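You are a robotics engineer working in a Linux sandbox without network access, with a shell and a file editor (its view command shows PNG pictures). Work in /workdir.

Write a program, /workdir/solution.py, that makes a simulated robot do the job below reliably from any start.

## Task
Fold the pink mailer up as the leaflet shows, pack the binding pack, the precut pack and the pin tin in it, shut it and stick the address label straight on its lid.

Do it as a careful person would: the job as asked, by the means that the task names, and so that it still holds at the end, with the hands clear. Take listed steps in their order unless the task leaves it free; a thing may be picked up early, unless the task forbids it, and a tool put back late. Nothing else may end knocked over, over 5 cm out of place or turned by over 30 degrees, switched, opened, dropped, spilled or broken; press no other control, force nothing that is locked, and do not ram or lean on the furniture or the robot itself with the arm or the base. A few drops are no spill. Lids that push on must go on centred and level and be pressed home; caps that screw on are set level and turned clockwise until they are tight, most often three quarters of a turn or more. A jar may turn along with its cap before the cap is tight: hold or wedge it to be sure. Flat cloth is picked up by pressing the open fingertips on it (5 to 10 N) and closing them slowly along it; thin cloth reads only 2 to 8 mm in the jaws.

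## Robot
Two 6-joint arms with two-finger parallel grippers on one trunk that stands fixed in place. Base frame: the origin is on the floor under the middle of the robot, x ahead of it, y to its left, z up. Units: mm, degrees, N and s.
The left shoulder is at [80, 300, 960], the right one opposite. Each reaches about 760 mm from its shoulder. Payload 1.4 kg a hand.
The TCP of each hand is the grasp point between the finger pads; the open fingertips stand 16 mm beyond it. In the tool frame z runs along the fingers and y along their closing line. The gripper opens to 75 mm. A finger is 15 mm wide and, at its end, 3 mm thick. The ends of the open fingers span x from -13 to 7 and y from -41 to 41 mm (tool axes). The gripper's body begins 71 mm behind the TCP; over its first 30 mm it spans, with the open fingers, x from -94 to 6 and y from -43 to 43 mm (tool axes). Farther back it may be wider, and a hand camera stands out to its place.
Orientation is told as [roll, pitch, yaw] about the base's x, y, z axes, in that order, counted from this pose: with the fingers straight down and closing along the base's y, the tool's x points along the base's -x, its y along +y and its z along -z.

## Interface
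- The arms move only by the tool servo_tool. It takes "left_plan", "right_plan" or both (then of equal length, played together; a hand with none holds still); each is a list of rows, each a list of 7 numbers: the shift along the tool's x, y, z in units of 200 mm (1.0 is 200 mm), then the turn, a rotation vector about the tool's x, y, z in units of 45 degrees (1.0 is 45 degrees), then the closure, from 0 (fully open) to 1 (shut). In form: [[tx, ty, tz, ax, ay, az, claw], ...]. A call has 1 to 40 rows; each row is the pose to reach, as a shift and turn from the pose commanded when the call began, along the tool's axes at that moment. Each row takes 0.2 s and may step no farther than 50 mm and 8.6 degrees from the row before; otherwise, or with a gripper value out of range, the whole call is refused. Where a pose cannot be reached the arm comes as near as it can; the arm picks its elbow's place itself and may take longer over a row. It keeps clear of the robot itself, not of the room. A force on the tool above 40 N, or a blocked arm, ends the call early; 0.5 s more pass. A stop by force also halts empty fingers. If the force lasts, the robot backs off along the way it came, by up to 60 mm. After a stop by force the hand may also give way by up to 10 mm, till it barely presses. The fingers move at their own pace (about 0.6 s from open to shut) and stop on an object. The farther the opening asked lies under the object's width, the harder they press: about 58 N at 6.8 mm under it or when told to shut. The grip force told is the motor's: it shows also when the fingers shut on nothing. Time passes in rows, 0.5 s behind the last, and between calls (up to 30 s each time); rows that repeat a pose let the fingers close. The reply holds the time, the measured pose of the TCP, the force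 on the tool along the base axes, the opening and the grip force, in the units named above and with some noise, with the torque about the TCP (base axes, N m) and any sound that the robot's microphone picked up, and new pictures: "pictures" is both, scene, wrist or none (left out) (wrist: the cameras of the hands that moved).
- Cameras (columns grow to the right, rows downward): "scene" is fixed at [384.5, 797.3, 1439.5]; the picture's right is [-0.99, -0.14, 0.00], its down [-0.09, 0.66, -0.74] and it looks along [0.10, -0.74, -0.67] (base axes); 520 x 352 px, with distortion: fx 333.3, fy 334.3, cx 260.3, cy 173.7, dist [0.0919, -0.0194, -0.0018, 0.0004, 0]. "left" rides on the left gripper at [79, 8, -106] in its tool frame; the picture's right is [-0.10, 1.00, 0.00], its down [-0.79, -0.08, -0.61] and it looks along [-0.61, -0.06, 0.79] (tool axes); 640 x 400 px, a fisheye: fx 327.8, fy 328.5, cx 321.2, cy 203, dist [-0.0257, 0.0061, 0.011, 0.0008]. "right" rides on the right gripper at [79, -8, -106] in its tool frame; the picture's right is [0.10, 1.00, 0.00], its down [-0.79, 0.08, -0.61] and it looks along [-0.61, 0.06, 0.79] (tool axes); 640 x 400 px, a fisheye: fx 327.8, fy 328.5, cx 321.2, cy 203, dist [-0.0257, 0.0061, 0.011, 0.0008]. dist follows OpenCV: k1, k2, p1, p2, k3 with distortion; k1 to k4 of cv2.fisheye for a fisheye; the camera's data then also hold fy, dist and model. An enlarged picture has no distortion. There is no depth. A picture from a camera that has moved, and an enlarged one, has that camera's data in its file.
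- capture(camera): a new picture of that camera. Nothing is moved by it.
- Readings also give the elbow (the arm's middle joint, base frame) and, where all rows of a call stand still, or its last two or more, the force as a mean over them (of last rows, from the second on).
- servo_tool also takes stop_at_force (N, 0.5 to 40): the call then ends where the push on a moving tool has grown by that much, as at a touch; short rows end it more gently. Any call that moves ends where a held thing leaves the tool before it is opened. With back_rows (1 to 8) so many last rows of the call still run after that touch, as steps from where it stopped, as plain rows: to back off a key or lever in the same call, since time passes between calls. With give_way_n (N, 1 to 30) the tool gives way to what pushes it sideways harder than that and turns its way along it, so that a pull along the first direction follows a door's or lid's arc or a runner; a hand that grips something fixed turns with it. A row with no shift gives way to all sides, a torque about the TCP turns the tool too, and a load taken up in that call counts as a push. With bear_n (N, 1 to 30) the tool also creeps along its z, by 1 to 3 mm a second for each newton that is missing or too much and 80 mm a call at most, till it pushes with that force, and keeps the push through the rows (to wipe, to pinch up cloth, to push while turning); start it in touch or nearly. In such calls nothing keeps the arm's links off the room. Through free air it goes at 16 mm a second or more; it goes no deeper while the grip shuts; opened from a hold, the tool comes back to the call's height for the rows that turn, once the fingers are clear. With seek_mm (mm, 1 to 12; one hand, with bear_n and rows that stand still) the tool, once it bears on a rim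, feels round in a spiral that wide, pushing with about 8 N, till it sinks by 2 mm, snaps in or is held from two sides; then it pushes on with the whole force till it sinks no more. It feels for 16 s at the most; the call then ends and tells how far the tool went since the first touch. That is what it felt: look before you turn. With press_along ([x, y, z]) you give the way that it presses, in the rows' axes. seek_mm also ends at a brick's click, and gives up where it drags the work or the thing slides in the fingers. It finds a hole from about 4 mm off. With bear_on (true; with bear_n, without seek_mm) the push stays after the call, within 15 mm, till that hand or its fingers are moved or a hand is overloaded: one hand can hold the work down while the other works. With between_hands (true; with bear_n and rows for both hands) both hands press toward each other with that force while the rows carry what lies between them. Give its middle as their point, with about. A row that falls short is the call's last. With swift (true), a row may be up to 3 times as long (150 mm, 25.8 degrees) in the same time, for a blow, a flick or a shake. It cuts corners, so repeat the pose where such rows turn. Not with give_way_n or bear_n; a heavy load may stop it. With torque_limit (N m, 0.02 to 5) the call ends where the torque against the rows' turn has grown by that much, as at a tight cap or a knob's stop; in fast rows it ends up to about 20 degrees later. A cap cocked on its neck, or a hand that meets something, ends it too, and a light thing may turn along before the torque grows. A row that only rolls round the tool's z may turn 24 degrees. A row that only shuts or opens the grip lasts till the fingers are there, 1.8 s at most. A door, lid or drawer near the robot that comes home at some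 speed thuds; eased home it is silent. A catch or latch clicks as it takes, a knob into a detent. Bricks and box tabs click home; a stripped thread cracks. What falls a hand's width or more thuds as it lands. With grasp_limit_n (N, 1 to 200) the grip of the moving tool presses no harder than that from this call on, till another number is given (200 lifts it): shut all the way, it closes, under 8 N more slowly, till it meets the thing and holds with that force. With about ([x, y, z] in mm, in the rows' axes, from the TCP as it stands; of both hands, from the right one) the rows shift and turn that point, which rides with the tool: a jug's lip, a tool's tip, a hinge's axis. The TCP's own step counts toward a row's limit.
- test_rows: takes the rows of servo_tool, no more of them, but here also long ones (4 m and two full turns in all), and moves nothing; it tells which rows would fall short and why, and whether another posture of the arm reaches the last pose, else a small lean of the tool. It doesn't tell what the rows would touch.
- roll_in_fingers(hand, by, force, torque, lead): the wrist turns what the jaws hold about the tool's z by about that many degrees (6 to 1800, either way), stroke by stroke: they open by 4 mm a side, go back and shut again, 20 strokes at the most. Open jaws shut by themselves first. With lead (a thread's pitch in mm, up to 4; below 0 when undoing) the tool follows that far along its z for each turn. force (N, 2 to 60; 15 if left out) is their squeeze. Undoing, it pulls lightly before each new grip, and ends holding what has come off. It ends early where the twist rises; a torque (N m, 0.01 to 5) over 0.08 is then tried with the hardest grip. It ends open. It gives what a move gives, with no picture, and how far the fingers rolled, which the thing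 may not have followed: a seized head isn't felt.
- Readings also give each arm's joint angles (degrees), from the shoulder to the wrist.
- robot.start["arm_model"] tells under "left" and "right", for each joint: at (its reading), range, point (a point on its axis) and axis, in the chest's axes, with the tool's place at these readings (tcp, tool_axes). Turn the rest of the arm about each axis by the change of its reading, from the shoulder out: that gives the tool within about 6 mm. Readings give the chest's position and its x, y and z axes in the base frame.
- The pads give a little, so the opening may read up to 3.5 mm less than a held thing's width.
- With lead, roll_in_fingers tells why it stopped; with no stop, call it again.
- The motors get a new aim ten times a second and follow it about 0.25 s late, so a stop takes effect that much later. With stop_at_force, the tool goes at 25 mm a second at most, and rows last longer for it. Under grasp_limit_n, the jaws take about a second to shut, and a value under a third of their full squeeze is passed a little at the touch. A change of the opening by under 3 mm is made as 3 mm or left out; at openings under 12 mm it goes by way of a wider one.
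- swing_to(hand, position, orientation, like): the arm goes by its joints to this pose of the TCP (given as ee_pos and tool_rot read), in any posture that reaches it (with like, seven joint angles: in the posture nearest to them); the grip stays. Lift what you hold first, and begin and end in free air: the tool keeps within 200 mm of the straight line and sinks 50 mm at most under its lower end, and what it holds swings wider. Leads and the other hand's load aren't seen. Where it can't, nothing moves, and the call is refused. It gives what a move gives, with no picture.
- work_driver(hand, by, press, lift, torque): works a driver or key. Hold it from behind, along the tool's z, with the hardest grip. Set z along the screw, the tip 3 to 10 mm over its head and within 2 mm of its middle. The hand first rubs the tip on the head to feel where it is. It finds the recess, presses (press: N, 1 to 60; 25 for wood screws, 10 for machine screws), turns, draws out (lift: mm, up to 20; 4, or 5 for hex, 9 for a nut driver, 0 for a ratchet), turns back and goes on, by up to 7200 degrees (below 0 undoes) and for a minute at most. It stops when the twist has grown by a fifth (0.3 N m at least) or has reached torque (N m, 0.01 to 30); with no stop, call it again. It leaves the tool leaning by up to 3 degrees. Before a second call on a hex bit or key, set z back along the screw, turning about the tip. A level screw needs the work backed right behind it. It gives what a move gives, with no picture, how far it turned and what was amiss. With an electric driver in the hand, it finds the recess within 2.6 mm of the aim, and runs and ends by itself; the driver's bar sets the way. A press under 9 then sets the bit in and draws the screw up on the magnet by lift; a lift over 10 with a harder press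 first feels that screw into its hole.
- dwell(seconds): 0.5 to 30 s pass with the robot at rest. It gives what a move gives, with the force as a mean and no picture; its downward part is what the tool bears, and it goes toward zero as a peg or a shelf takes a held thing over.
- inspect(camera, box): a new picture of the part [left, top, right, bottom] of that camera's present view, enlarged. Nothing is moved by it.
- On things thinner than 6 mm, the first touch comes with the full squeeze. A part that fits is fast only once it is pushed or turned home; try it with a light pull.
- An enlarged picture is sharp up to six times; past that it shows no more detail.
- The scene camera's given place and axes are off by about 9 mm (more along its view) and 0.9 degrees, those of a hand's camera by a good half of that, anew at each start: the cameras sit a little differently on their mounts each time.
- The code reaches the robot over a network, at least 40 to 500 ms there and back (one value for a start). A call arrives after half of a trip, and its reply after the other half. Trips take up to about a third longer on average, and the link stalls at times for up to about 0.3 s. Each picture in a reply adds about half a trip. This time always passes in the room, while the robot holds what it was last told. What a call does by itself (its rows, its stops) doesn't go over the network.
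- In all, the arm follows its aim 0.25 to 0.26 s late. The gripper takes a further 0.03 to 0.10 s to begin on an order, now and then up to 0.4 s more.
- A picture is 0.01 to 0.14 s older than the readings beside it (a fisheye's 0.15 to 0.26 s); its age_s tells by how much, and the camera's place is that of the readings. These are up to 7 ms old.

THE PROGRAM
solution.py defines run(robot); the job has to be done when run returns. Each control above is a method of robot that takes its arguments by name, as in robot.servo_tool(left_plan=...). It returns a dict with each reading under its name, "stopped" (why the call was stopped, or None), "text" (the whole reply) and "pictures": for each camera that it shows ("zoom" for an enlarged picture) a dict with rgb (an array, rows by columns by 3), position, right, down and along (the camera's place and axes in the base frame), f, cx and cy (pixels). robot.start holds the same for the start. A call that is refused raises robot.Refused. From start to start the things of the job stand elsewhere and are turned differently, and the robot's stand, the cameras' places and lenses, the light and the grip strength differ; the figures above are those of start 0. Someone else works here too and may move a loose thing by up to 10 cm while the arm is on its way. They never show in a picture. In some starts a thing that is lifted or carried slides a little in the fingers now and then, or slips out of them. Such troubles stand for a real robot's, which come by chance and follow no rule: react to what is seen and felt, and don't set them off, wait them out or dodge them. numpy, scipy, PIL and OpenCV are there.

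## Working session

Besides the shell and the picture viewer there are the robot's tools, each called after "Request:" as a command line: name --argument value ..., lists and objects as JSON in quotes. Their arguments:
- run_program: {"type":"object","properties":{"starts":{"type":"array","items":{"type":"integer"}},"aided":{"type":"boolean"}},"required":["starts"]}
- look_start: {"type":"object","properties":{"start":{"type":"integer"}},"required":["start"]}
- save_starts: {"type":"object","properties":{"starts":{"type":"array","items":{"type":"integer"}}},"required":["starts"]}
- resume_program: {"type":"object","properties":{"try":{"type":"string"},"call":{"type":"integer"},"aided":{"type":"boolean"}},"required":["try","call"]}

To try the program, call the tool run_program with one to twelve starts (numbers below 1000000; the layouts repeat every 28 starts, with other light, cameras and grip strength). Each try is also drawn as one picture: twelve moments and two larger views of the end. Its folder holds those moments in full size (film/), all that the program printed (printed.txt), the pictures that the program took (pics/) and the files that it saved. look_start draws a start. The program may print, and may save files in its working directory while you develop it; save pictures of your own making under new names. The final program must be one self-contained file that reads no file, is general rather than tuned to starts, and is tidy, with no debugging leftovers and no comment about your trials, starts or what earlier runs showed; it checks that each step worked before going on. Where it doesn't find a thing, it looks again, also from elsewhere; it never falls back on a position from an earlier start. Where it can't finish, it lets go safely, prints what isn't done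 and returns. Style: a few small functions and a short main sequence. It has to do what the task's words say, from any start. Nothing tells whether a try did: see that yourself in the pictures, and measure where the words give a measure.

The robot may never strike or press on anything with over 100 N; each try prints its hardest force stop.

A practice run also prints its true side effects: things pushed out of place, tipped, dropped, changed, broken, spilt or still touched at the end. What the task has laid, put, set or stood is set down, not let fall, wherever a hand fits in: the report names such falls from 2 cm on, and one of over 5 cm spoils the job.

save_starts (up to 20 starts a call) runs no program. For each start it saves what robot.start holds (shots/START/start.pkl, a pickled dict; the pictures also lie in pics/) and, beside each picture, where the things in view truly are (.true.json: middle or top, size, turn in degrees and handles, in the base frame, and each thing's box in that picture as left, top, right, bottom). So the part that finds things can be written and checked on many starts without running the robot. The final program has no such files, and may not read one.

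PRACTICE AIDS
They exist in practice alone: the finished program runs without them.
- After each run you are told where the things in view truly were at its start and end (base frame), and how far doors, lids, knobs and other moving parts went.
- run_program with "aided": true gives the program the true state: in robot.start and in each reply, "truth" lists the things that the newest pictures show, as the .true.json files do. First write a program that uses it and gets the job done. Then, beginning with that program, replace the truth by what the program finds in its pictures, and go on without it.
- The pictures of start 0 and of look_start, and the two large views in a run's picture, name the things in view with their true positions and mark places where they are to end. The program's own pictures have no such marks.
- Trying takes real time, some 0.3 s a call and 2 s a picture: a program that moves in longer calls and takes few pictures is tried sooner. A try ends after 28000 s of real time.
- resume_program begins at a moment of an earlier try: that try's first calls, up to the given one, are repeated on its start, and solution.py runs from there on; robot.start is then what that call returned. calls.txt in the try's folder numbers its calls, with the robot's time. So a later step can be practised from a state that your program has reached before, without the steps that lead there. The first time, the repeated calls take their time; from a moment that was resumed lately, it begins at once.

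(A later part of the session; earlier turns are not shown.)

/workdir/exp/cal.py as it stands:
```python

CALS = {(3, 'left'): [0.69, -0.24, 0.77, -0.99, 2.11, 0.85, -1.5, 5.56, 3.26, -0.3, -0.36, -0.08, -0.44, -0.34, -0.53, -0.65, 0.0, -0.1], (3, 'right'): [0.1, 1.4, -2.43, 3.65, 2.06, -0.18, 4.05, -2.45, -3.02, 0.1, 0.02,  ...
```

```bash
cd /workdir && cat src/kin.py src/cam.py src/blank.py src/dev_geo.py src/dev_motion.py
```

```text
import numpy as np
import cv2
from scipy.spatial.transform import Rotation

DOWN = np.diag([-1.0, 1.0, -1.0])
SIDE = {'left': 1.0, 'right': -1.0}
Q_LOW = np.array([-148.0, -88, 2, -88, 2, -118])
Q_HIGH = np.array([173.0, 118, 175, 88, 178, 118])


def vec(*a):
    return np.array(a, float)


def unit(v):
    return np.asarray(v, float) / np.linalg.norm(v)


def rot(axis, deg):
    return Rotation.from_rotvec(unit(axis) * np.radians(deg)).as_matrix()


def pose(p=(0, 0, 0), R=np.eye(3)):
    T = np.eye(4)
    T[:3, :3], T[:3, 3] = R, p
    return T


def inv(T):
    return pose(-T[:3, :3].T @ T[:3, 3], T[:3, :3].T)


def apply(T, p):
    return np.asarray(p, float) @ T[:3, :3].T + T[:3, 3]


def rpy_to_R(rpy):
    return Rotation.from_euler('xyz', rpy, degrees=True).as_matrix() @ DOWN


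def R_to_rpy(R):
    return Rotation.from_matrix(R @ DOWN).as_euler('xyz', degrees=True)


def rotvec(R):
    return np.degrees(Rotation.from_matrix(R).as_rotvec())


def joint_frames(hand, q):
    """Points on and directions of the six joint axes, and the tool's pose, at joint angles q."""
    s = SIDE[hand]
    pts = [(60, 300 * s, 919), (80, 300 * s, 960), (80, 300 * s, 1224), (20, 300 * s, 1469), (20, 300 * s, 1543), (20, 300 * s, 1543)]
    axes = [(0, 0, -s), (0, 1, 0), (0, 1, 0), (0, 1, 0), (-s, 0, 0), (0, 1 if s > 0 else 1, 0)]
    T, P, A = np.eye(4), [], []
    for p, a, d in zip(pts, axes, q):
        P.append(apply(T, p))
        A.append(T[:3, :3] @ a)
        R = rot(a, d)
        T = T @ pose(p - R @ p, R)
    tool = pose((64, 133.7 * s, 1543), np.array([[1, 0, 0], [0, 0, -s], [0, s, 0]]))
    return np.array(P), np.array(A), T @ tool


def ik(hand, T):
    """Joint angles for a tool pose, and the margin to the nearest limit (degrees; below 0: out of reach)."""
    s = SIDE[hand]
    R = T[:3, :3]
    w = apply(T, (-44, 0, -166.3)) - (60, 300 * s, 960)
    az = np.arctan2(w[1], w[0])
    out, across = vec(np.cos(az), np.sin(az), 0), vec(-np.sin(az), np.cos(az), 0)
    z = R[:, 2]
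    pitch = np.arctan2(z @ out, z[2])
    q5 = np.degrees(np.arccos(np.clip(-s * (z @ across), -1, 1)))
    r = np.hypot(w[0], w[1]) - 20 - 74 * np.sin(pitch)
    h = w[2] - 74 * np.cos(pitch)
    d, a, b, bend = np.hypot(r, h), 264.0, 252.2, np.arctan2(60, 245)
    c = (d * d - a * a - b * b) / (2 * a * b)
    e = np.arccos(np.clip(c, -1, 1))
    q2 = np.arctan2(r, h) - np.arctan2(b * np.sin(e), a + b * np.cos(e))
    q4 = (np.degrees(pitch - q2 - e - bend) + 180) % 360 - 180
    x0 = np.cos(pitch) * out - np.sin(pitch) * vec(0, 0, 1)
    q6 = -s * np.degrees(np.arctan2(np.cross(x0, R[:, 0]) @ z, x0 @ R[:, 0]))
    q = vec(-s * np.degrees(az), np.degrees(q2), np.degrees(e + bend), q4, q5, q6)
    stretch = (a + b - 6 - d) / 2
    return q, min((q - Q_LOW).min(), (Q_HIGH - q).min(), stretch)


class View:
    """A picture with its lens; T is the camera's pose in the base frame."""

    def __init__(self, pic):
        self.rgb = pic['rgb']
        self.f = vec(pic['f'], pic.get('fy', pic['f']))
        self.c = vec(pic['cx'], pic['cy'])
        self.model = pic.get('model')
        self.dist = np.asarray(pic.get('dist', np.zeros(5)), float)
        u, _, vt = np.linalg.svd(np.column_stack([pic['right'], pic['down'], pic['along']]))
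        self.T = pose(pic['position'], u @ vt)

    def pixels(self, p):
        """Pixels of points given in the camera's frame."""
        p = np.asarray(p, float)
        k = self.dist
        if self.model == 'fisheye':
            r = np.maximum(np.hypot(p[..., 0], p[..., 1]), 1e-9)
            t = np.arctan2(r, p[..., 2])
            t2 = np.minimum(t * t, 1.8)
            xy = p[..., :2] * (t * (1 + t2 * (k[0] + t2 * (k[1] + t2 * (k[2] + t2 * k[3])))) / r)[..., None]
        else:
            x, y = p[..., 0] / np.maximum(p[..., 2], 1), p[..., 1] / np.maximum(p[..., 2], 1)
            r2 = np.minimum(x * x + y * y, 2)
            g = 1 + r2 * (k[0] + r2 * (k[1] + r2 * k[4]))
            xy = np.stack([x * g + 2 * k[2] * x * y + k[3] * (r2 + 2 * x * x), y * g + k[2] * (r2 + 2 * y * y) + 2 * k[3] * x * y], -1)
        return xy * self.f + self.c

    def project(self, p):
        return self.pixels(apply(inv(self.T), p))

    def directions(self, uv):
        """Unit rays in the camera's frame."""
        want = (np.asarray(uv, float) - self.c) / self.f
        xy = want.copy()
        for _ in range(8):
            xy = xy + want - (self.pixels(self._ray(xy) * 1e3) - self.c) / self.f
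        return self._ray(xy)

    def _ray(self, xy):
        r = np.maximum(np.linalg.norm(xy, axis=-1, keepdims=True), 1e-9)
        t = r if self.model == 'fisheye' else np.arctan(r)
        return np.concatenate([xy / r * np.sin(t), np.cos(t)], -1)

    def on_plane(self, uv, z):
        d = self.directions(uv) @ self.T[:3, :3].T
        return self.T[:3, 3] + d * ((z - self.T[2, 3]) / d[..., 2])[..., None]

    def sample(self, image, uv):
        uv = np.asarray(uv, np.float32)
        return cv2.remap(image, uv[..., 0], uv[..., 1], cv2.INTER_LINEAR)


def mirrored(half):
    return half + [(-u, v) for u, v in half[::-1] if u]


def build_panels():
    """name -> (parent, point on the crease, way the panel lies from it, outline), all as the blank lies flat."""
    panels = {
        'base': (None, (0, 0), (0, 1), mirrored([(93.3, -58.5), (93.3, 58.5)])),
        'front': ('base', (0, -58.5), (0, -1), mirrored([(0, -109.3), (7, -112.5), (10.2, -119.7), (90.6, -119.7), (91, -58.5)])),
        'back': ('base', (0, 58.5), (0, 1), mirrored([(91, 58.5), (90.6, 119.7)])),
        'lid': ('back', (0, 120.5), (0, 1), mirrored([(86, 120.5), (85, 235.1)])),
        'tuck': ('lid', (0, 235.1), (0, 1), mirrored([(81, 235.1), (80.5, 273.6), (75.6, 283.6), (64.9, 291.2)])),
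    }
    ear = [(91, 60.5), (139, 59.8), (144.8, 64.2), (144.7, 102.5), (120.3, 116.2), (91, 118.4)]
    for hand, s in (('left', -1), ('right', 1)):
        for name, parent, u, outline in (
                ('outer', 'base', 93.3, [(93.3, -59.2), (155.4, -59.2), (155.4, 59.2), (93.3, 59.2)]),
                ('top', hand + ' outer', 155.4, [(155.4, -56.3), (160.1, -56.3), (160.1, 56.3), (155.4, 56.3)]),
                ('inner', hand + ' top', 160.1, [(160.1, -56.1), (220, -53.2), (220, 53.2), (160.1, 56.1)]),
                ('front ear', 'front', 91, [(u, -v) for u, v in ear]),
                ('back ear', 'back', 91, ear),
                ('wing', 'lid', 85, [(85, 121.5), (102.2, 127.3), (116.2, 138.5), (130.9, 157.3), (138.7, 172.6), (138.4, 211.2), (85, 230)])):
            panels[hand + ' ' + name] = (parent, (s * u, 0), (s, 0), [(s * u, v) for u, v in outline])
    return panels


PANELS = build_panels()


def panel_poses(angles):
    """Where each panel's flat points go (mailer frame) when the creases stand at these angles."""
    poses = {}
    for name, (parent, point, way, _) in PANELS.items():
        R, p = rot((way[1], -way[0], 0), angles.get(name, 0)), vec(*point, 1)
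        poses[name] = poses.get(parent, np.eye(4)) @ pose(p - R @ p, R)
    return poses

SPH_LINK = np.array([0]*9 + [0, 1, 1, 1, 1, 1, 3, 3, 3])
SPH = np.array([[0, 0, 8, 9], [-20, 0, -30, 18], [-10, 30, -70, 15], [-10, -30, -70, 15], [-85, 32, -68, 14], [-85, -32, -68, 14], [-44, 0, -110, 29], [82, 0, -120, 22], [35, 0, -112, 12],
                [-44, 0, -163, 33], [35, 0, 0, 28], [70, 0, 0, 32], [70, 0, -25, 32], [0, 14, -70, 36], [0, -14, -70, 36], [0, 0, -50, 30], [0, 0, -110, 30], [0, 0, -180, 32]], float)

def link_frames(h, T):
    P_, A_, _ = joint_frames(h, ik(h, T)[0]); A_[4] *= SIDE[h]
    e = unit(P_[4] - P_[3]); L4 = pose(P_[4], np.column_stack([A_[4], np.cross(e, A_[4]), e]))
    f = unit(P_[3] - P_[2]); L3 = pose(P_[3], np.column_stack([np.cross(A_[3], f), A_[3], f]))
    return np.array([T, L4, L4, L3])

def spheres(h, T):
    F = link_frames(h, T)[SPH_LINK]
    return np.einsum('kij,kj->ki', F[:, :3, :3], SPH[:, :3]) + F[:, :3, 3]

def arm_gap(TL, TR):
    a, b = spheres('left', TL), spheres('right', TR)
    return (np.linalg.norm(a[:, None] - b[None], axis=-1) - SPH[:, 3][:, None] - SPH[:, 3][None]).min()

def stand_gap(h, T):
    a = spheres(h, T)
    return (np.hypot(np.maximum(a[:, 0] - 160, 0), np.maximum(a[:, 2] - 875, 0)) - SPH[:, 3]).min()

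def hand_cloud(gap):
    """(points, is_finger_end) in the tool frame."""
    pts = []
    for z in np.arange(18, -59, -4.0):
        d = 18 - z
        lo = np.interp(d, [0, 6, 53, 66], [-5, -12, -55, -94]); th = np.interp(d, [0, 20, 44, 66], [3, 6.5, 14, 22])
        for x in np.linspace(lo, 7, max(3, int((7 - lo) / 7))):
            for s in (1, -1):
                pts += [(x, s * gap / 2, z), (x, s * min(gap / 2 + th, 46), z)]
    pts += [(x, y, z) for x in np.linspace(-96, 6, 12) for y in np.linspace(-43, 43, 9) for z in (-58, -82)]
    pts += [(-44 + 29 * np.cos(a), 29 * np.sin(a), z) for a in np.arange(0, 6.28, .5) for z in range(-90, -150, -15)]
    pts += [(79 + x, y, -115 + z) for x in (-18, 0, 18) for y in (-25, 0, 25) for z in (-20, 0, 18)] + [(x, y, -112) for x in (0, 20, 40, 60) for y in (-10, 10)]
    pts = np.array(pts, float)
    return pts, pts[:, 2] > -12

def poly_dist(p, poly):
    poly = np.array(poly, float); a, b = poly, np.roll(poly, -1, 0); e = b - a
    t = np.clip(((p[:, None, :2] - a) * e).sum(-1) / (e * e).sum(-1), 0, 1)
    d = np.linalg.norm(p[:, None, :2] - a - t[..., None] * e, axis=-1).min(1)
    cr = ((a[:, 1] > p[:, None, 1]) != (b[:, 1] > p[:, None, 1])) & (p[:, None, 0] < a[:, 0] + (p[:, None, 1] - a[:, 1]) * e[:, 0] / np.where(e[:, 1] == 0, 1e-9, e[:, 1]))
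    d[cr.sum(1) % 2 == 1] = 0
    return np.hypot(d, p[:, 2] - 1)

def card_gaps(h, T, gap, M, angles, within=15):
    """panel -> (gap of the finger ends, gap of the rest)"""
    pts, end = hand_cloud(gap); w = apply(T, pts); s = spheres(h, T)[9:]
    out = {}
    for n, Tp in panel_poses(angles).items():
        Ti = inv(M @ Tp)
        d = poly_dist(apply(Ti, w), PANELS[n][3]) - 1
        rest = min(d[~end].min(), (poly_dist(apply(Ti, s), PANELS[n][3]) - SPH[9:, 3]).min())
        if min(rest, d[end].min()) < within: out[n] = (int(d[end].min()), int(rest))
    out['table'] = (int(w[end, 2].min() - 740), int(min(w[~end, 2].min(), (s[:, 2] - SPH[9:, 3]).min()) - 740))
    if min(out['table']) >= within: del out['table']
    return out
import pickle, json

class Rig:
    def __init__(self, robot):
        self.robot = robot
        self.last = robot.start
        self.cmd = {h: self.read(h) for h in SIDE}
        self.claw = {h: float(np.clip(1 - robot.start[h + '_finger_gap'] / 75, 0, 1)) for h in SIDE}
        for h in SIDE:
            if self.claw[h] > 0.93: self.claw[h] = 1.0
            if self.claw[h] < 0.03: self.claw[h] = 0.0
        self.log = []
        self.n = 0

    def call(self, name, **kw):
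        self.n += 1
        r = getattr(self.robot, name)(**kw)
        if 'left_ee_pos' in r:
            self.last = r
        self.log.append((self.n, name, kw, r, {h: self.cmd[h].copy() for h in SIDE}))
        return r

    def save(self):
        pickle.dump(self.log, open('log.pkl', 'wb'))

    def read(self, h):
        return pose(self.last[h + '_ee_pos'], rpy_to_R(self.last[h + '_tool_rot']))

    def swing(self, h, T):
        self.cmd[h] = T.copy()
        return self.call('swing_to', hand=h, position=list(map(float, T[:3, 3])), orientation=list(map(float, R_to_rpy(T[:3, :3]))))

    def move(self, paths, step=30.0, turn=7.0, hold=0, claw=None, **kw):
        """paths: hand -> list of poses (equal length)."""
        claw = claw or {}
        self.claw.update(claw)
        hands = list(paths)
        prev = {h: self.cmd[h] for h in hands}
        seq = {h: [] for h in hands}
        for k in range(len(paths[hands[0]])):
            n = 1
            for h in hands:
                D = inv(prev[h]) @ paths[h][k]
                n = max(n, int(np.ceil(max(np.linalg.norm(D[:3, 3]) / step, np.linalg.norm(rotvec(D[:3, :3])) / turn))))
            for h in hands:
                D = inv(prev[h]) @ paths[h][k]
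                rv = np.radians(rotvec(D[:3, :3]))
                for i in range(1, n + 1):
                    seq[h].append(prev[h] @ pose(D[:3, 3] * i / n, Rotation.from_rotvec(rv * i / n).as_matrix()))
                prev[h] = paths[h][k]
        for h in hands:
            seq[h] += [seq[h][-1]] * hold
        for a in range(0, len(seq[hands[0]]), 40):
            plans = {}
            for h in hands:
                rows = []
                for T in seq[h][a:a + 40]:
                    D = inv(self.cmd[h]) @ T
                    rows.append([float(v) for v in (*D[:3, 3] / 200, *rotvec(D[:3, :3]) / 45, self.claw[h])])
                plans[h + '_plan'] = rows
                self.cmd[h] = seq[h][a:a + 40][-1]
            r = self.call('servo_tool', **plans, **kw)
            short = [k + ': ' + str(r[k]) for k in r if 'out of reach' in k or 'short' in k]
            if short:
                print('  short:', short)
            if r['stopped'] or short:
                print('  stopped:', r['stopped'])
                for h in hands:
                    self.cmd[h] = self.read(h)
                break
        return r

    def go(self, h, *Ts, claw=None, **kw):
        return self.move({h: list(Ts)}, claw=None if claw is None else {h: claw}, **kw)

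    def travel(self, h, *Ts, **kw):
        q0 = ik(h, self.cmd[h])[0]
        path = []
        for T in Ts:
            q1, m = ik(h, T)
            if m < 0: print('  UNREACHABLE', h, np.round(q1), m)
            n = max(1, int(np.ceil(np.abs(q1 - q0).max() / 3.5)))
            path += [joint_frames(h, q0 + (q1 - q0) * i / n)[2] for i in range(1, n)] + [T]
            q0 = q1
        return self.go(h, *path, step=45, turn=8.4, **kw)

    def show(self, h, tag=''):
        D = self.read(h)
        print(f'[{self.n}] {tag} {h} t={self.last["time_s"]} pos', np.round(D[:3, 3], 1), 'read-cmd', np.round(D[:3, 3] - self.cmd[h][:3, 3], 1),
              np.round(rotvec(D[:3, :3] @ self.cmd[h][:3, :3].T), 1), 'F', self.last[h + '_wrist_force'], 'gap', self.last[h + '_finger_gap'])


def P(x, y, z, roll=0, pitch=0, yaw=0):
    return pose((x, y, z), rpy_to_R([roll, pitch, yaw]))
```

```bash
cd /workdir && cat src/dev2.py src/dev3.py src/dev4.py
```

```text
exec(open('/workdir/exp/cal.py').read())
Q0 = vec(35, 35, 90, 45, 90, 0)
TIP = vec(1, 0, 18)
UP = vec(0, 0, 1)
np.set_printoptions(precision=1, suppress=True, linewidth=200)
LOGF = open('out.txt', 'w')
def say(*a):
    print(*a, file=LOGF, flush=True)

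def axes(z, x=None, y=None):
    z = unit(z)
    if x is None:
        x = np.cross(y, z)
    x = unit(x - (np.asarray(x, float) @ z) * z)
    return np.column_stack([x, np.cross(z, x), z])

def lean(az, tilt, roll=0):
    """Fingers lean by tilt towards azimuth az; roll 0: camera under/behind, 180: camera on top."""
    return rot(UP, az) @ rot((0, 1, 0), -tilt) @ rot(UP, roll) @ DOWN

def at(p, R, point=TIP):
    return pose(np.asarray(p, float) - R @ point, R)

class Rig2(Rig):
    def __init__(self, robot, start):
        Rig.__init__(self, robot)
        self.cal = {h: np.array(CALS[start, h]) for h in SIDE}
        self.parts = {}
        self.note(robot.start)
    def note(self, r):
        for t in r.get('truth') or []:
            self.parts[t['name'].replace('pink mailer ', '')] = t
    def call(self, name, **kw):
        r = Rig.call(self, name, **kw)
        self.note(r)
        odd = [k for k in r if not k.startswith(('left', 'right', 'chest')) and k not in ('stopped', 'text', 'time_s', 'truth', 'pictures', 'taken', 'arm_model') and 'stopped' not in k]
        if odd and name != 'inspect': say(f'  [{self.n}] ***', {k: r[k] for k in odd})
        return r
    def dq(self, h, q):
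        x = self.cal[h]
        return x[:6] + x[12:18] * np.radians(q - Q0)
    def rd(self, h, T):
        q, m = ik(h, T)
        if m < -6: say('  UNREACH', h, q, m); raise Abort()
        return joint_frames(h, q - self.dq(h, q - self.dq(h, q)))[2]
    def true(self, h, T=None):
        q = ik(h, self.read(h) if T is None else T)[0]
        return joint_frames(h, q + self.dq(h, q))[2]
    def tgo(self, h, *Ts, **kw):
        return self.go(h, *[self.rd(h, T) for T in Ts], **kw)
    def ttravel(self, h, *Ts, **kw):
        self.travel(h, *[self.rd(h, T) for T in Ts], **kw)
        return self.swing(h, self.cmd[h])
    def tip(self, h, point=TIP):
        return apply(self.true(h), point)
    def rep(self, h, tag='', point=TIP):
        say(f'[{self.n}] {tag} {h} tip', self.tip(h, point), 'aim', apply(self.true(h, self.cmd[h]), point), 'F', self.last[h + '_wrist_force'], 'gap', self.last[h + '_finger_gap'],
            [k + ':' + str(self.last[k]) for k in self.last if 'sound' in k or 'hear' in k])
    def angles(self, r, tag=''):
        T = r.get('truth') or []
        m = [(t['centre'], t['yaw'], t['tilt']) for t in T if t['name'] == 'pink mailer']
        say(f'[{self.n}] {tag}', m, {t['name'][12:]: t['now'] for t in T if 'now' in t and abs(t['now']) > 0})
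    def look(self, tag='', box=None, cam='scene'):
        r = self.call('inspect', camera=cam, box=box) if box else self.call('capture', camera=cam)
        self.angles(r, tag)
        return r
    def M(self):
        m = self.parts['pink mailer']
        return pose((m['centre'][0], m['centre'][1], 740), rot(UP, m['yaw']))

STIFF = vec(80, 80, 80, 15, 10, 10)

def load(h, T, force, point=TIP):
    """The pose to aim at so that the soft arm, with the tool at T, pushes with this force at this point of the tool."""
    q = ik(h, T)[0]
    P_, A_, _ = joint_frames(h, q)
    torque = (A_ * np.cross((apply(T, point) - P_) / 1000, force)).sum(1)
    return joint_frames(h, q + np.degrees(torque / STIFF))[2]

def low_point(R, gap):
    e = vec(1, gap / 2, 18)
    return e * (1, -1, 1) if (R @ e)[2] > (R @ (e * (1, -1, 1)))[2] else e

def resume(g, run, n):
    import glob
    L = pickle.load(open(glob.glob(f'/workdir/runs/{run:03d}_*')[0] + '/log.pkl', 'rb'))
    L = [e for e in L if e[0] <= n]
    for e in L:
        g.note(e[3])
        for h in SIDE:
            if h + '_plan' in e[2] and e[1] == 'servo_tool': g.claw[h] = e[2][h + '_plan'][-1][6]
    g.cmd = {h: L[-1][4][h].copy() for h in SIDE}
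    g.log = [(e[0], e[1], e[2], {k: v for k, v in e[3].items() if k != 'pictures'}, e[4]) for e in L]
    g.n = n

class Abort(Exception): pass

def way(g, paths, step=30.0, turn=7.0, hold=0, **kw):
    """paths: hand -> list of (true pose, gap mm or None); equal lengths."""
    hands = list(paths)
    prev = {h: (g.cmd[h], g.claw[h]) for h in hands}
    seq = {h: [] for h in hands}
    for k in range(len(paths[hands[0]])):
        goal = {h: (g.rd(h, paths[h][k][0]), prev[h][1] if paths[h][k][1] is None else 1 - paths[h][k][1] / 75) for h in hands}
        n = 1
        for h in hands:
            D = inv(prev[h][0]) @ goal[h][0]
            n = max(n, int(np.ceil(max(np.linalg.norm(D[:3, 3]) / step, np.linalg.norm(rotvec(D[:3, :3])) / turn))))
        for h in hands:
            D = inv(prev[h][0]) @ goal[h][0]
            rv = np.radians(rotvec(D[:3, :3]))
            seq[h] += [(prev[h][0] @ pose(D[:3, 3] * i / n, Rotation.from_rotvec(rv * i / n).as_matrix()), prev[h][1] + (goal[h][1] - prev[h][1]) * i / n) for i in range(1, n + 1)]
        prev = goal
    for h in hands:
        seq[h] += [seq[h][-1]] * hold
    for a in range(0, len(seq[hands[0]]), 40):
        plans = {}
        for h in hands:
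            plans[h + '_plan'] = [[float(v) for v in (*(inv(g.cmd[h]) @ T)[:3, 3] / 200, *rotvec((inv(g.cmd[h]) @ T)[:3, :3]) / 45, np.clip(c, 0, 1))] for T, c in seq[h][a:a + 40]]
            g.cmd[h], g.claw[h] = seq[h][a:a + 40][-1]
        r = g.call('servo_tool', **plans, **kw)
        short = [k + ': ' + str(r[k]) for k in r if 'out of reach' in k or 'short' in k]
        if r['stopped'] and 'held thing left' in r['stopped']:
            say('  (', r['stopped'][:70], ')')
            for h in SIDE: g.cmd[h] = g.read(h)
            return way(g, {h: paths[h][-1:] for h in hands}, step, turn, hold, **kw)
        if r['stopped'] or short:
            say('  STOPPED', r['stopped'], short); raise Abort()
    return r

def go(g, h, *items, **kw):
    return way(g, {h: [i if isinstance(i, tuple) else (i, None) for i in items]}, **kw)

def lifted(T, dz):
    return pose(T[:3, 3] + (0, 0, dz), T[:3, :3])

def backed(T, d):
    return T @ pose((0, 0, -d))

def press(g, h, T, force=15, gap=0):
    g.ttravel(h, lifted(T, 70), claw=1 - gap / 75)
    go(g, h, lifted(T, 15), step=20)
    go(g, h, T, load(h, T, (0, 0, -force)), step=10, hold=1)

def unpress(g, h, T, up=70):
    go(g, h, T, lifted(T, 15), lifted(T, up), step=20)

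def slide(g, h, M0, M1, spot, yaw0, force=8, tilt=0):
    turn = (rotvec(M1[:3, :3] @ M0[:3, :3].T)[2] + 180) % 360 - 180
    p0, p1 = apply(M0, (*spot, 2)), apply(M1, (*spot, 2))
    Ts = [at(p0 + (p1 - p0) * t, lean(yaw0 + turn * t, tilt)) for t in np.linspace(0, 1, 21)]
    press(g, h, Ts[0], force, 75)
    drag = unit(p1 - p0 + 1e-6) * 0.45 * force
    go(g, h, *[load(h, T, drag + (0, 0, -force)) for T in Ts], load(h, Ts[-1], (0, 0, -force)), step=15, hold=1)
    g.rep(h, 'slid')
    unpress(g, h, Ts[-1])

class Crease:
    """x: outward along the flat flap, y: towards the side it folds to."""
    def __init__(self, M, name, along=0, angles={}):
        parent, point, w, _ = PANELS[name]
        F = M @ panel_poses(angles)[parent]
        p = vec(*point, 1) + along * vec(abs(w[1]), abs(w[0]), 0)
        self.o, self.x, self.y = apply(F, p), F[:3, :3] @ vec(*w, 0), F[:3, 2]
        self.az = np.degrees(np.arctan2(-self.x[1], -self.x[0]))
    def dir(self, a):
        return self.x * np.cos(np.radians(a)) + self.y * np.sin(np.radians(a))
    def p(self, x, y):
        return self.o + self.x * x + self.y * y
    def arc(self, a, r, behind=0):
        return self.o + self.dir(a) * r - self.dir(a + 90) * behind

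def flick(g, h, C, L, roll, top=55, gap=30):
    R = lean(C.az, 7, roll); e = low_point(R, gap)
    A = lambda p: at(p, R, e)
    arc = lambda a, N, f: load(h, A(C.arc(a, L, 1)), -N * C.dir(a) + f * C.dir(a + 90), e)
    g.ttravel(h, A(C.p(L + 8, 70)), claw=1 - gap / 75)
    go(g, h, A(C.p(L + 8, 14)), step=20)
    go(g, h, load(h, A(C.p(L + 8, -1)), (0, 0, -1.5), e), step=8)
    go(g, h, arc(0, 7, -1.5), step=8, hold=1); g.rep(h, 'pushed', e)
    go(g, h, *[arc(a, 6, 1) for a in range(0, top + 1, 5)]); g.rep(h, 'up', e); g.look('flick', None, h)
    go(g, h, A(C.arc(top - 12, L + 20)), A(C.p(L + 25, L * 0.7)), step=12, hold=1); g.look('off', None, h)

def slide2(g, M0, M1, spots, force=6, mu=0.5, tilt=20):
    turn = (rotvec(M1[:3, :3] @ M0[:3, :3].T)[2] + 180) % 360 - 180
    mid = vec(*np.mean(list(spots.values()), 0), 0)
    c0, c1 = apply(M0, mid), apply(M1, mid)
    Ms = [pose(c0 + (c1 - c0) * t, rot(UP, turn * t) @ M0[:3, :3]) @ pose(-mid) for t in np.linspace(0, 1, 21)]
    R = {h: lean(-50 * SIDE[h], tilt) for h in SIDE}
    Ts = {h: [at(apply(M, (*spots[h], 2)), R[h]) for M in Ms] for h in SIDE}
    for h in SIDE: g.ttravel(h, lifted(Ts[h][0], 60), claw=1)
    way(g, {h: [(lifted(Ts[h][0], 15), 0)] for h in SIDE}, step=20)
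    way(g, {h: [(Ts[h][0], 0), (load(h, Ts[h][0], (0, 0, -force)), 0)] for h in SIDE}, step=10, hold=1)
    g.look('pressed', None, 'left')
    way(g, {h: [(load(h, b, unit(b[:3, 3] - a[:3, 3]) * mu * force + (0, 0, -force)), 0) for a, b in zip(Ts[h], Ts[h][1:])] for h in SIDE}, step=20, hold=1)
    for h in SIDE: g.rep(h, 'slid'); say('   wanted', apply(Ts[h][-1], TIP))
    way(g, {h: [(load(h, Ts[h][-1], (0, 0, -force)), 0), (Ts[h][-1], 0), (lifted(Ts[h][-1], 15), 0), (lifted(Ts[h][-1], 70), 0)] for h in SIDE}, step=20)

def run(robot):
    g = Rig2(robot, START)
    if RESUME: resume(g, *RESUME)
    try:
        main(g)
    except Abort:
        say('ABORT')
    finally:
        g.save()

START, RESUME, B = 19, None, [160, 100, 400, 340]

# ---- believed state + dry run ----
class Box:
    M = None
    angles = {}
    def W(self, *p): return apply(self.M, p)
    def D(self, *p): return self.M[:3, :3] @ vec(*p)
    @property
    def yaw(self): return np.degrees(np.arctan2(self.M[1, 0], self.M[0, 0]))
    def F(self, name, **over): return self.M @ panel_poses({**self.angles, **over})[name]
box = Box()
NAMES = {'front wall': 'front', 'back wall': 'back', 'tuck flap': 'tuck', 'lid': 'lid'}
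for s_ in ('left', 'right'):
    NAMES.update({s_ + ' outer wall': s_ + ' outer', s_ + ' wall top': s_ + ' top', s_ + ' inner wall': s_ + ' inner', s_ + ' front ear': s_ + ' front ear', s_ + ' back ear': s_ + ' back ear', s_ + ' lid wing': s_ + ' wing'})
DRY = False

def MM(x, y, yaw): return pose((x, y, 740), rot(UP, yaw))

def sync(g):
    box.M = g.M(); box.angles = {NAMES[k]: t['now'] for k, t in g.parts.items() if k in NAMES}

def observe(g, tag='', cam='scene', **expect):
    if DRY:
        box.angles = {**box.angles, **{k.replace('_', ' '): v for k, v in expect.items()}}
        return
    r = g.call('inspect', camera='scene', box=B) if cam == 'scene' else g.call('capture', camera=cam)
    sync(g)
    m = g.parts['pink mailer']
    seen = {NAMES.get(t['name'][12:]) for t in r.get('truth') or []}
    box.seen = seen
    short = lambda k: ''.join(w[0] for w in k.split()) if ' ' in k else k
    say(f'[{g.n}] {tag}', [int(c) for c in m['centre']], int(m['yaw']), 'tilt', m['tilt'], ' '.join(f'{short(k)}{"" if k in seen else "?"}={v:.0f}' for k, v in box.angles.items() if abs(v) > 2.5 and (abs(v - 90) > 3.5 or k.split()[-1] in ('wing', 'tuck', 'lid'))) + g.__dict__.pop('steered', ''))

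def hold_pose(F, point, into, flip=1):
    """Tool pose with the jaws about a panel (frame F, flat coordinates), tip at point, pointing along into."""
    return at(apply(F, (*point, 1)), F[:3, :3] @ axes(vec(*into, 0), y=vec(0, 0, flip)))

def about(p, axis, deg):
    R = rot(axis, deg)
    return pose(p - R @ p, R)

def gaps(g, h, tag='', **over):
    if DRY: say('   gaps', tag, h, card_gaps(h, g.true(h, g.cmd[h]), 75 * (1 - g.claw[h]), box.M, {**box.angles, **{k.replace('_', ' '): v for k, v in over.items()}}))

class Fake:
    def __init__(self, start): self.start = start; self.g = None
    def reply(self):
        r = dict(self.start, stopped=None, pictures={}, truth=[])
        for h in SIDE:
            r[h + '_ee_pos'] = self.g.cmd[h][:3, 3]; r[h + '_tool_rot'] = R_to_rpy(self.g.cmd[h][:3, :3])
        return r
    def servo_tool(self, **kw):
        Ts = {}
        n = max(len(kw.get(h + '_plan', [])) for h in SIDE)
        for h in SIDE:
            rows = [pose(vec(*r[:3]) * 200, Rotation.from_rotvec(np.radians(vec(*r[3:6]) * 45)).as_matrix()) for r in kw.get(h + '_plan', [])]
            Ts[h] = [self.g.cmd[h] @ inv(rows[-1]) @ D for D in rows] if rows else [self.g.cmd[h]] * n
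        s = ''
        for h in SIDE:
            if h + '_plan' in kw:
                q, m = min((ik(h, T) for T in Ts[h]), key=lambda e: e[1]); st = min(stand_gap(h, T) for T in Ts[h])
                if m < 7: s += f' {h} ik {m:.0f} q={np.round(q)}'
                if st < 20: s += f' {h} stand {st:.0f}'
        ag = min(arm_gap(a, b) for a, b in zip(Ts['left'], Ts['right']))
        if ag < 20: s += f' arms {ag:.0f}'
        if s: say(f'   !! [{self.g.n}] line {[f.lineno for f in __import__("traceback").extract_stack() if f.filename == "EXP"]}' + s)
        return self.reply()
    def __getattr__(self, name): return lambda **kw: self.reply()

def run(robot):
    g = Rig2(robot, START)
    if isinstance(robot, Fake): robot.g = g
    if RESUME: resume(g, *RESUME)
    if 'pink mailer' in g.parts: sync(g)
    try:
        main(g)
    except Abort:
        say('ABORT')
    finally:
        if not DRY: g.save()

def audit(tag, h, items, skip=()):
    """items: (pose, gap, angles) -> least gaps per panel over a path (dry run only)."""
    if not DRY: return
    least = {}
    for T, gap, over in items:
        for k, v in card_gaps(h, T, gap, over.get('M', box.M), {**box.angles, **{k: v for k, v in over.items() if k != 'M'}}, 10).items():
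            least[k] = tuple(min(a, b) for a, b in zip(v, least.get(k, v)))
    say('   audit', tag, h, least)

def compliance(h, T, point=TIP):
    P_, A_, _ = joint_frames(h, ik(h, T)[0])
    J = np.cross(A_, apply(T, point) - P_)
    return J.T @ (J / STIFF[:, None]) / 1000

def steer(g, h, items, F=None, limit=10, gain=0.7, point=TIP, extra=None, tol=99, rides=None, **kw):
    """items: (pose, gap, directions); the push along these directions grows until the tip keeps up."""
    f = np.zeros(len(items[0][2])) if F is None else np.array(F, float)
    for k, (T, gap, D) in enumerate(items):
        D = np.array(D)
        now = (lambda: g.true(rides[0]) @ inv(rides[1]) @ T) if rides else (lambda: T)
        for _ in range(4):
            go(g, h, (load(h, now(), f @ D + (0 if extra is None else extra[k]), point), gap), **kw)
            e = D @ (apply(now(), point) - g.tip(h, point))
            if DRY: break
            f = f + gain * np.linalg.solve(D @ compliance(h, T, point) @ D.T, e)
            f *= min(1, limit / (np.linalg.norm(f) + 1e-9))
            if np.linalg.norm(e) < tol: break
    g.steered = f' e{e} f{f}'
    return f

def need(name, lo, hi):
    if not DRY and name in box.seen and not lo <= box.angles[name] <= hi: say('  NEED', name, lo, hi); raise Abort()
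```

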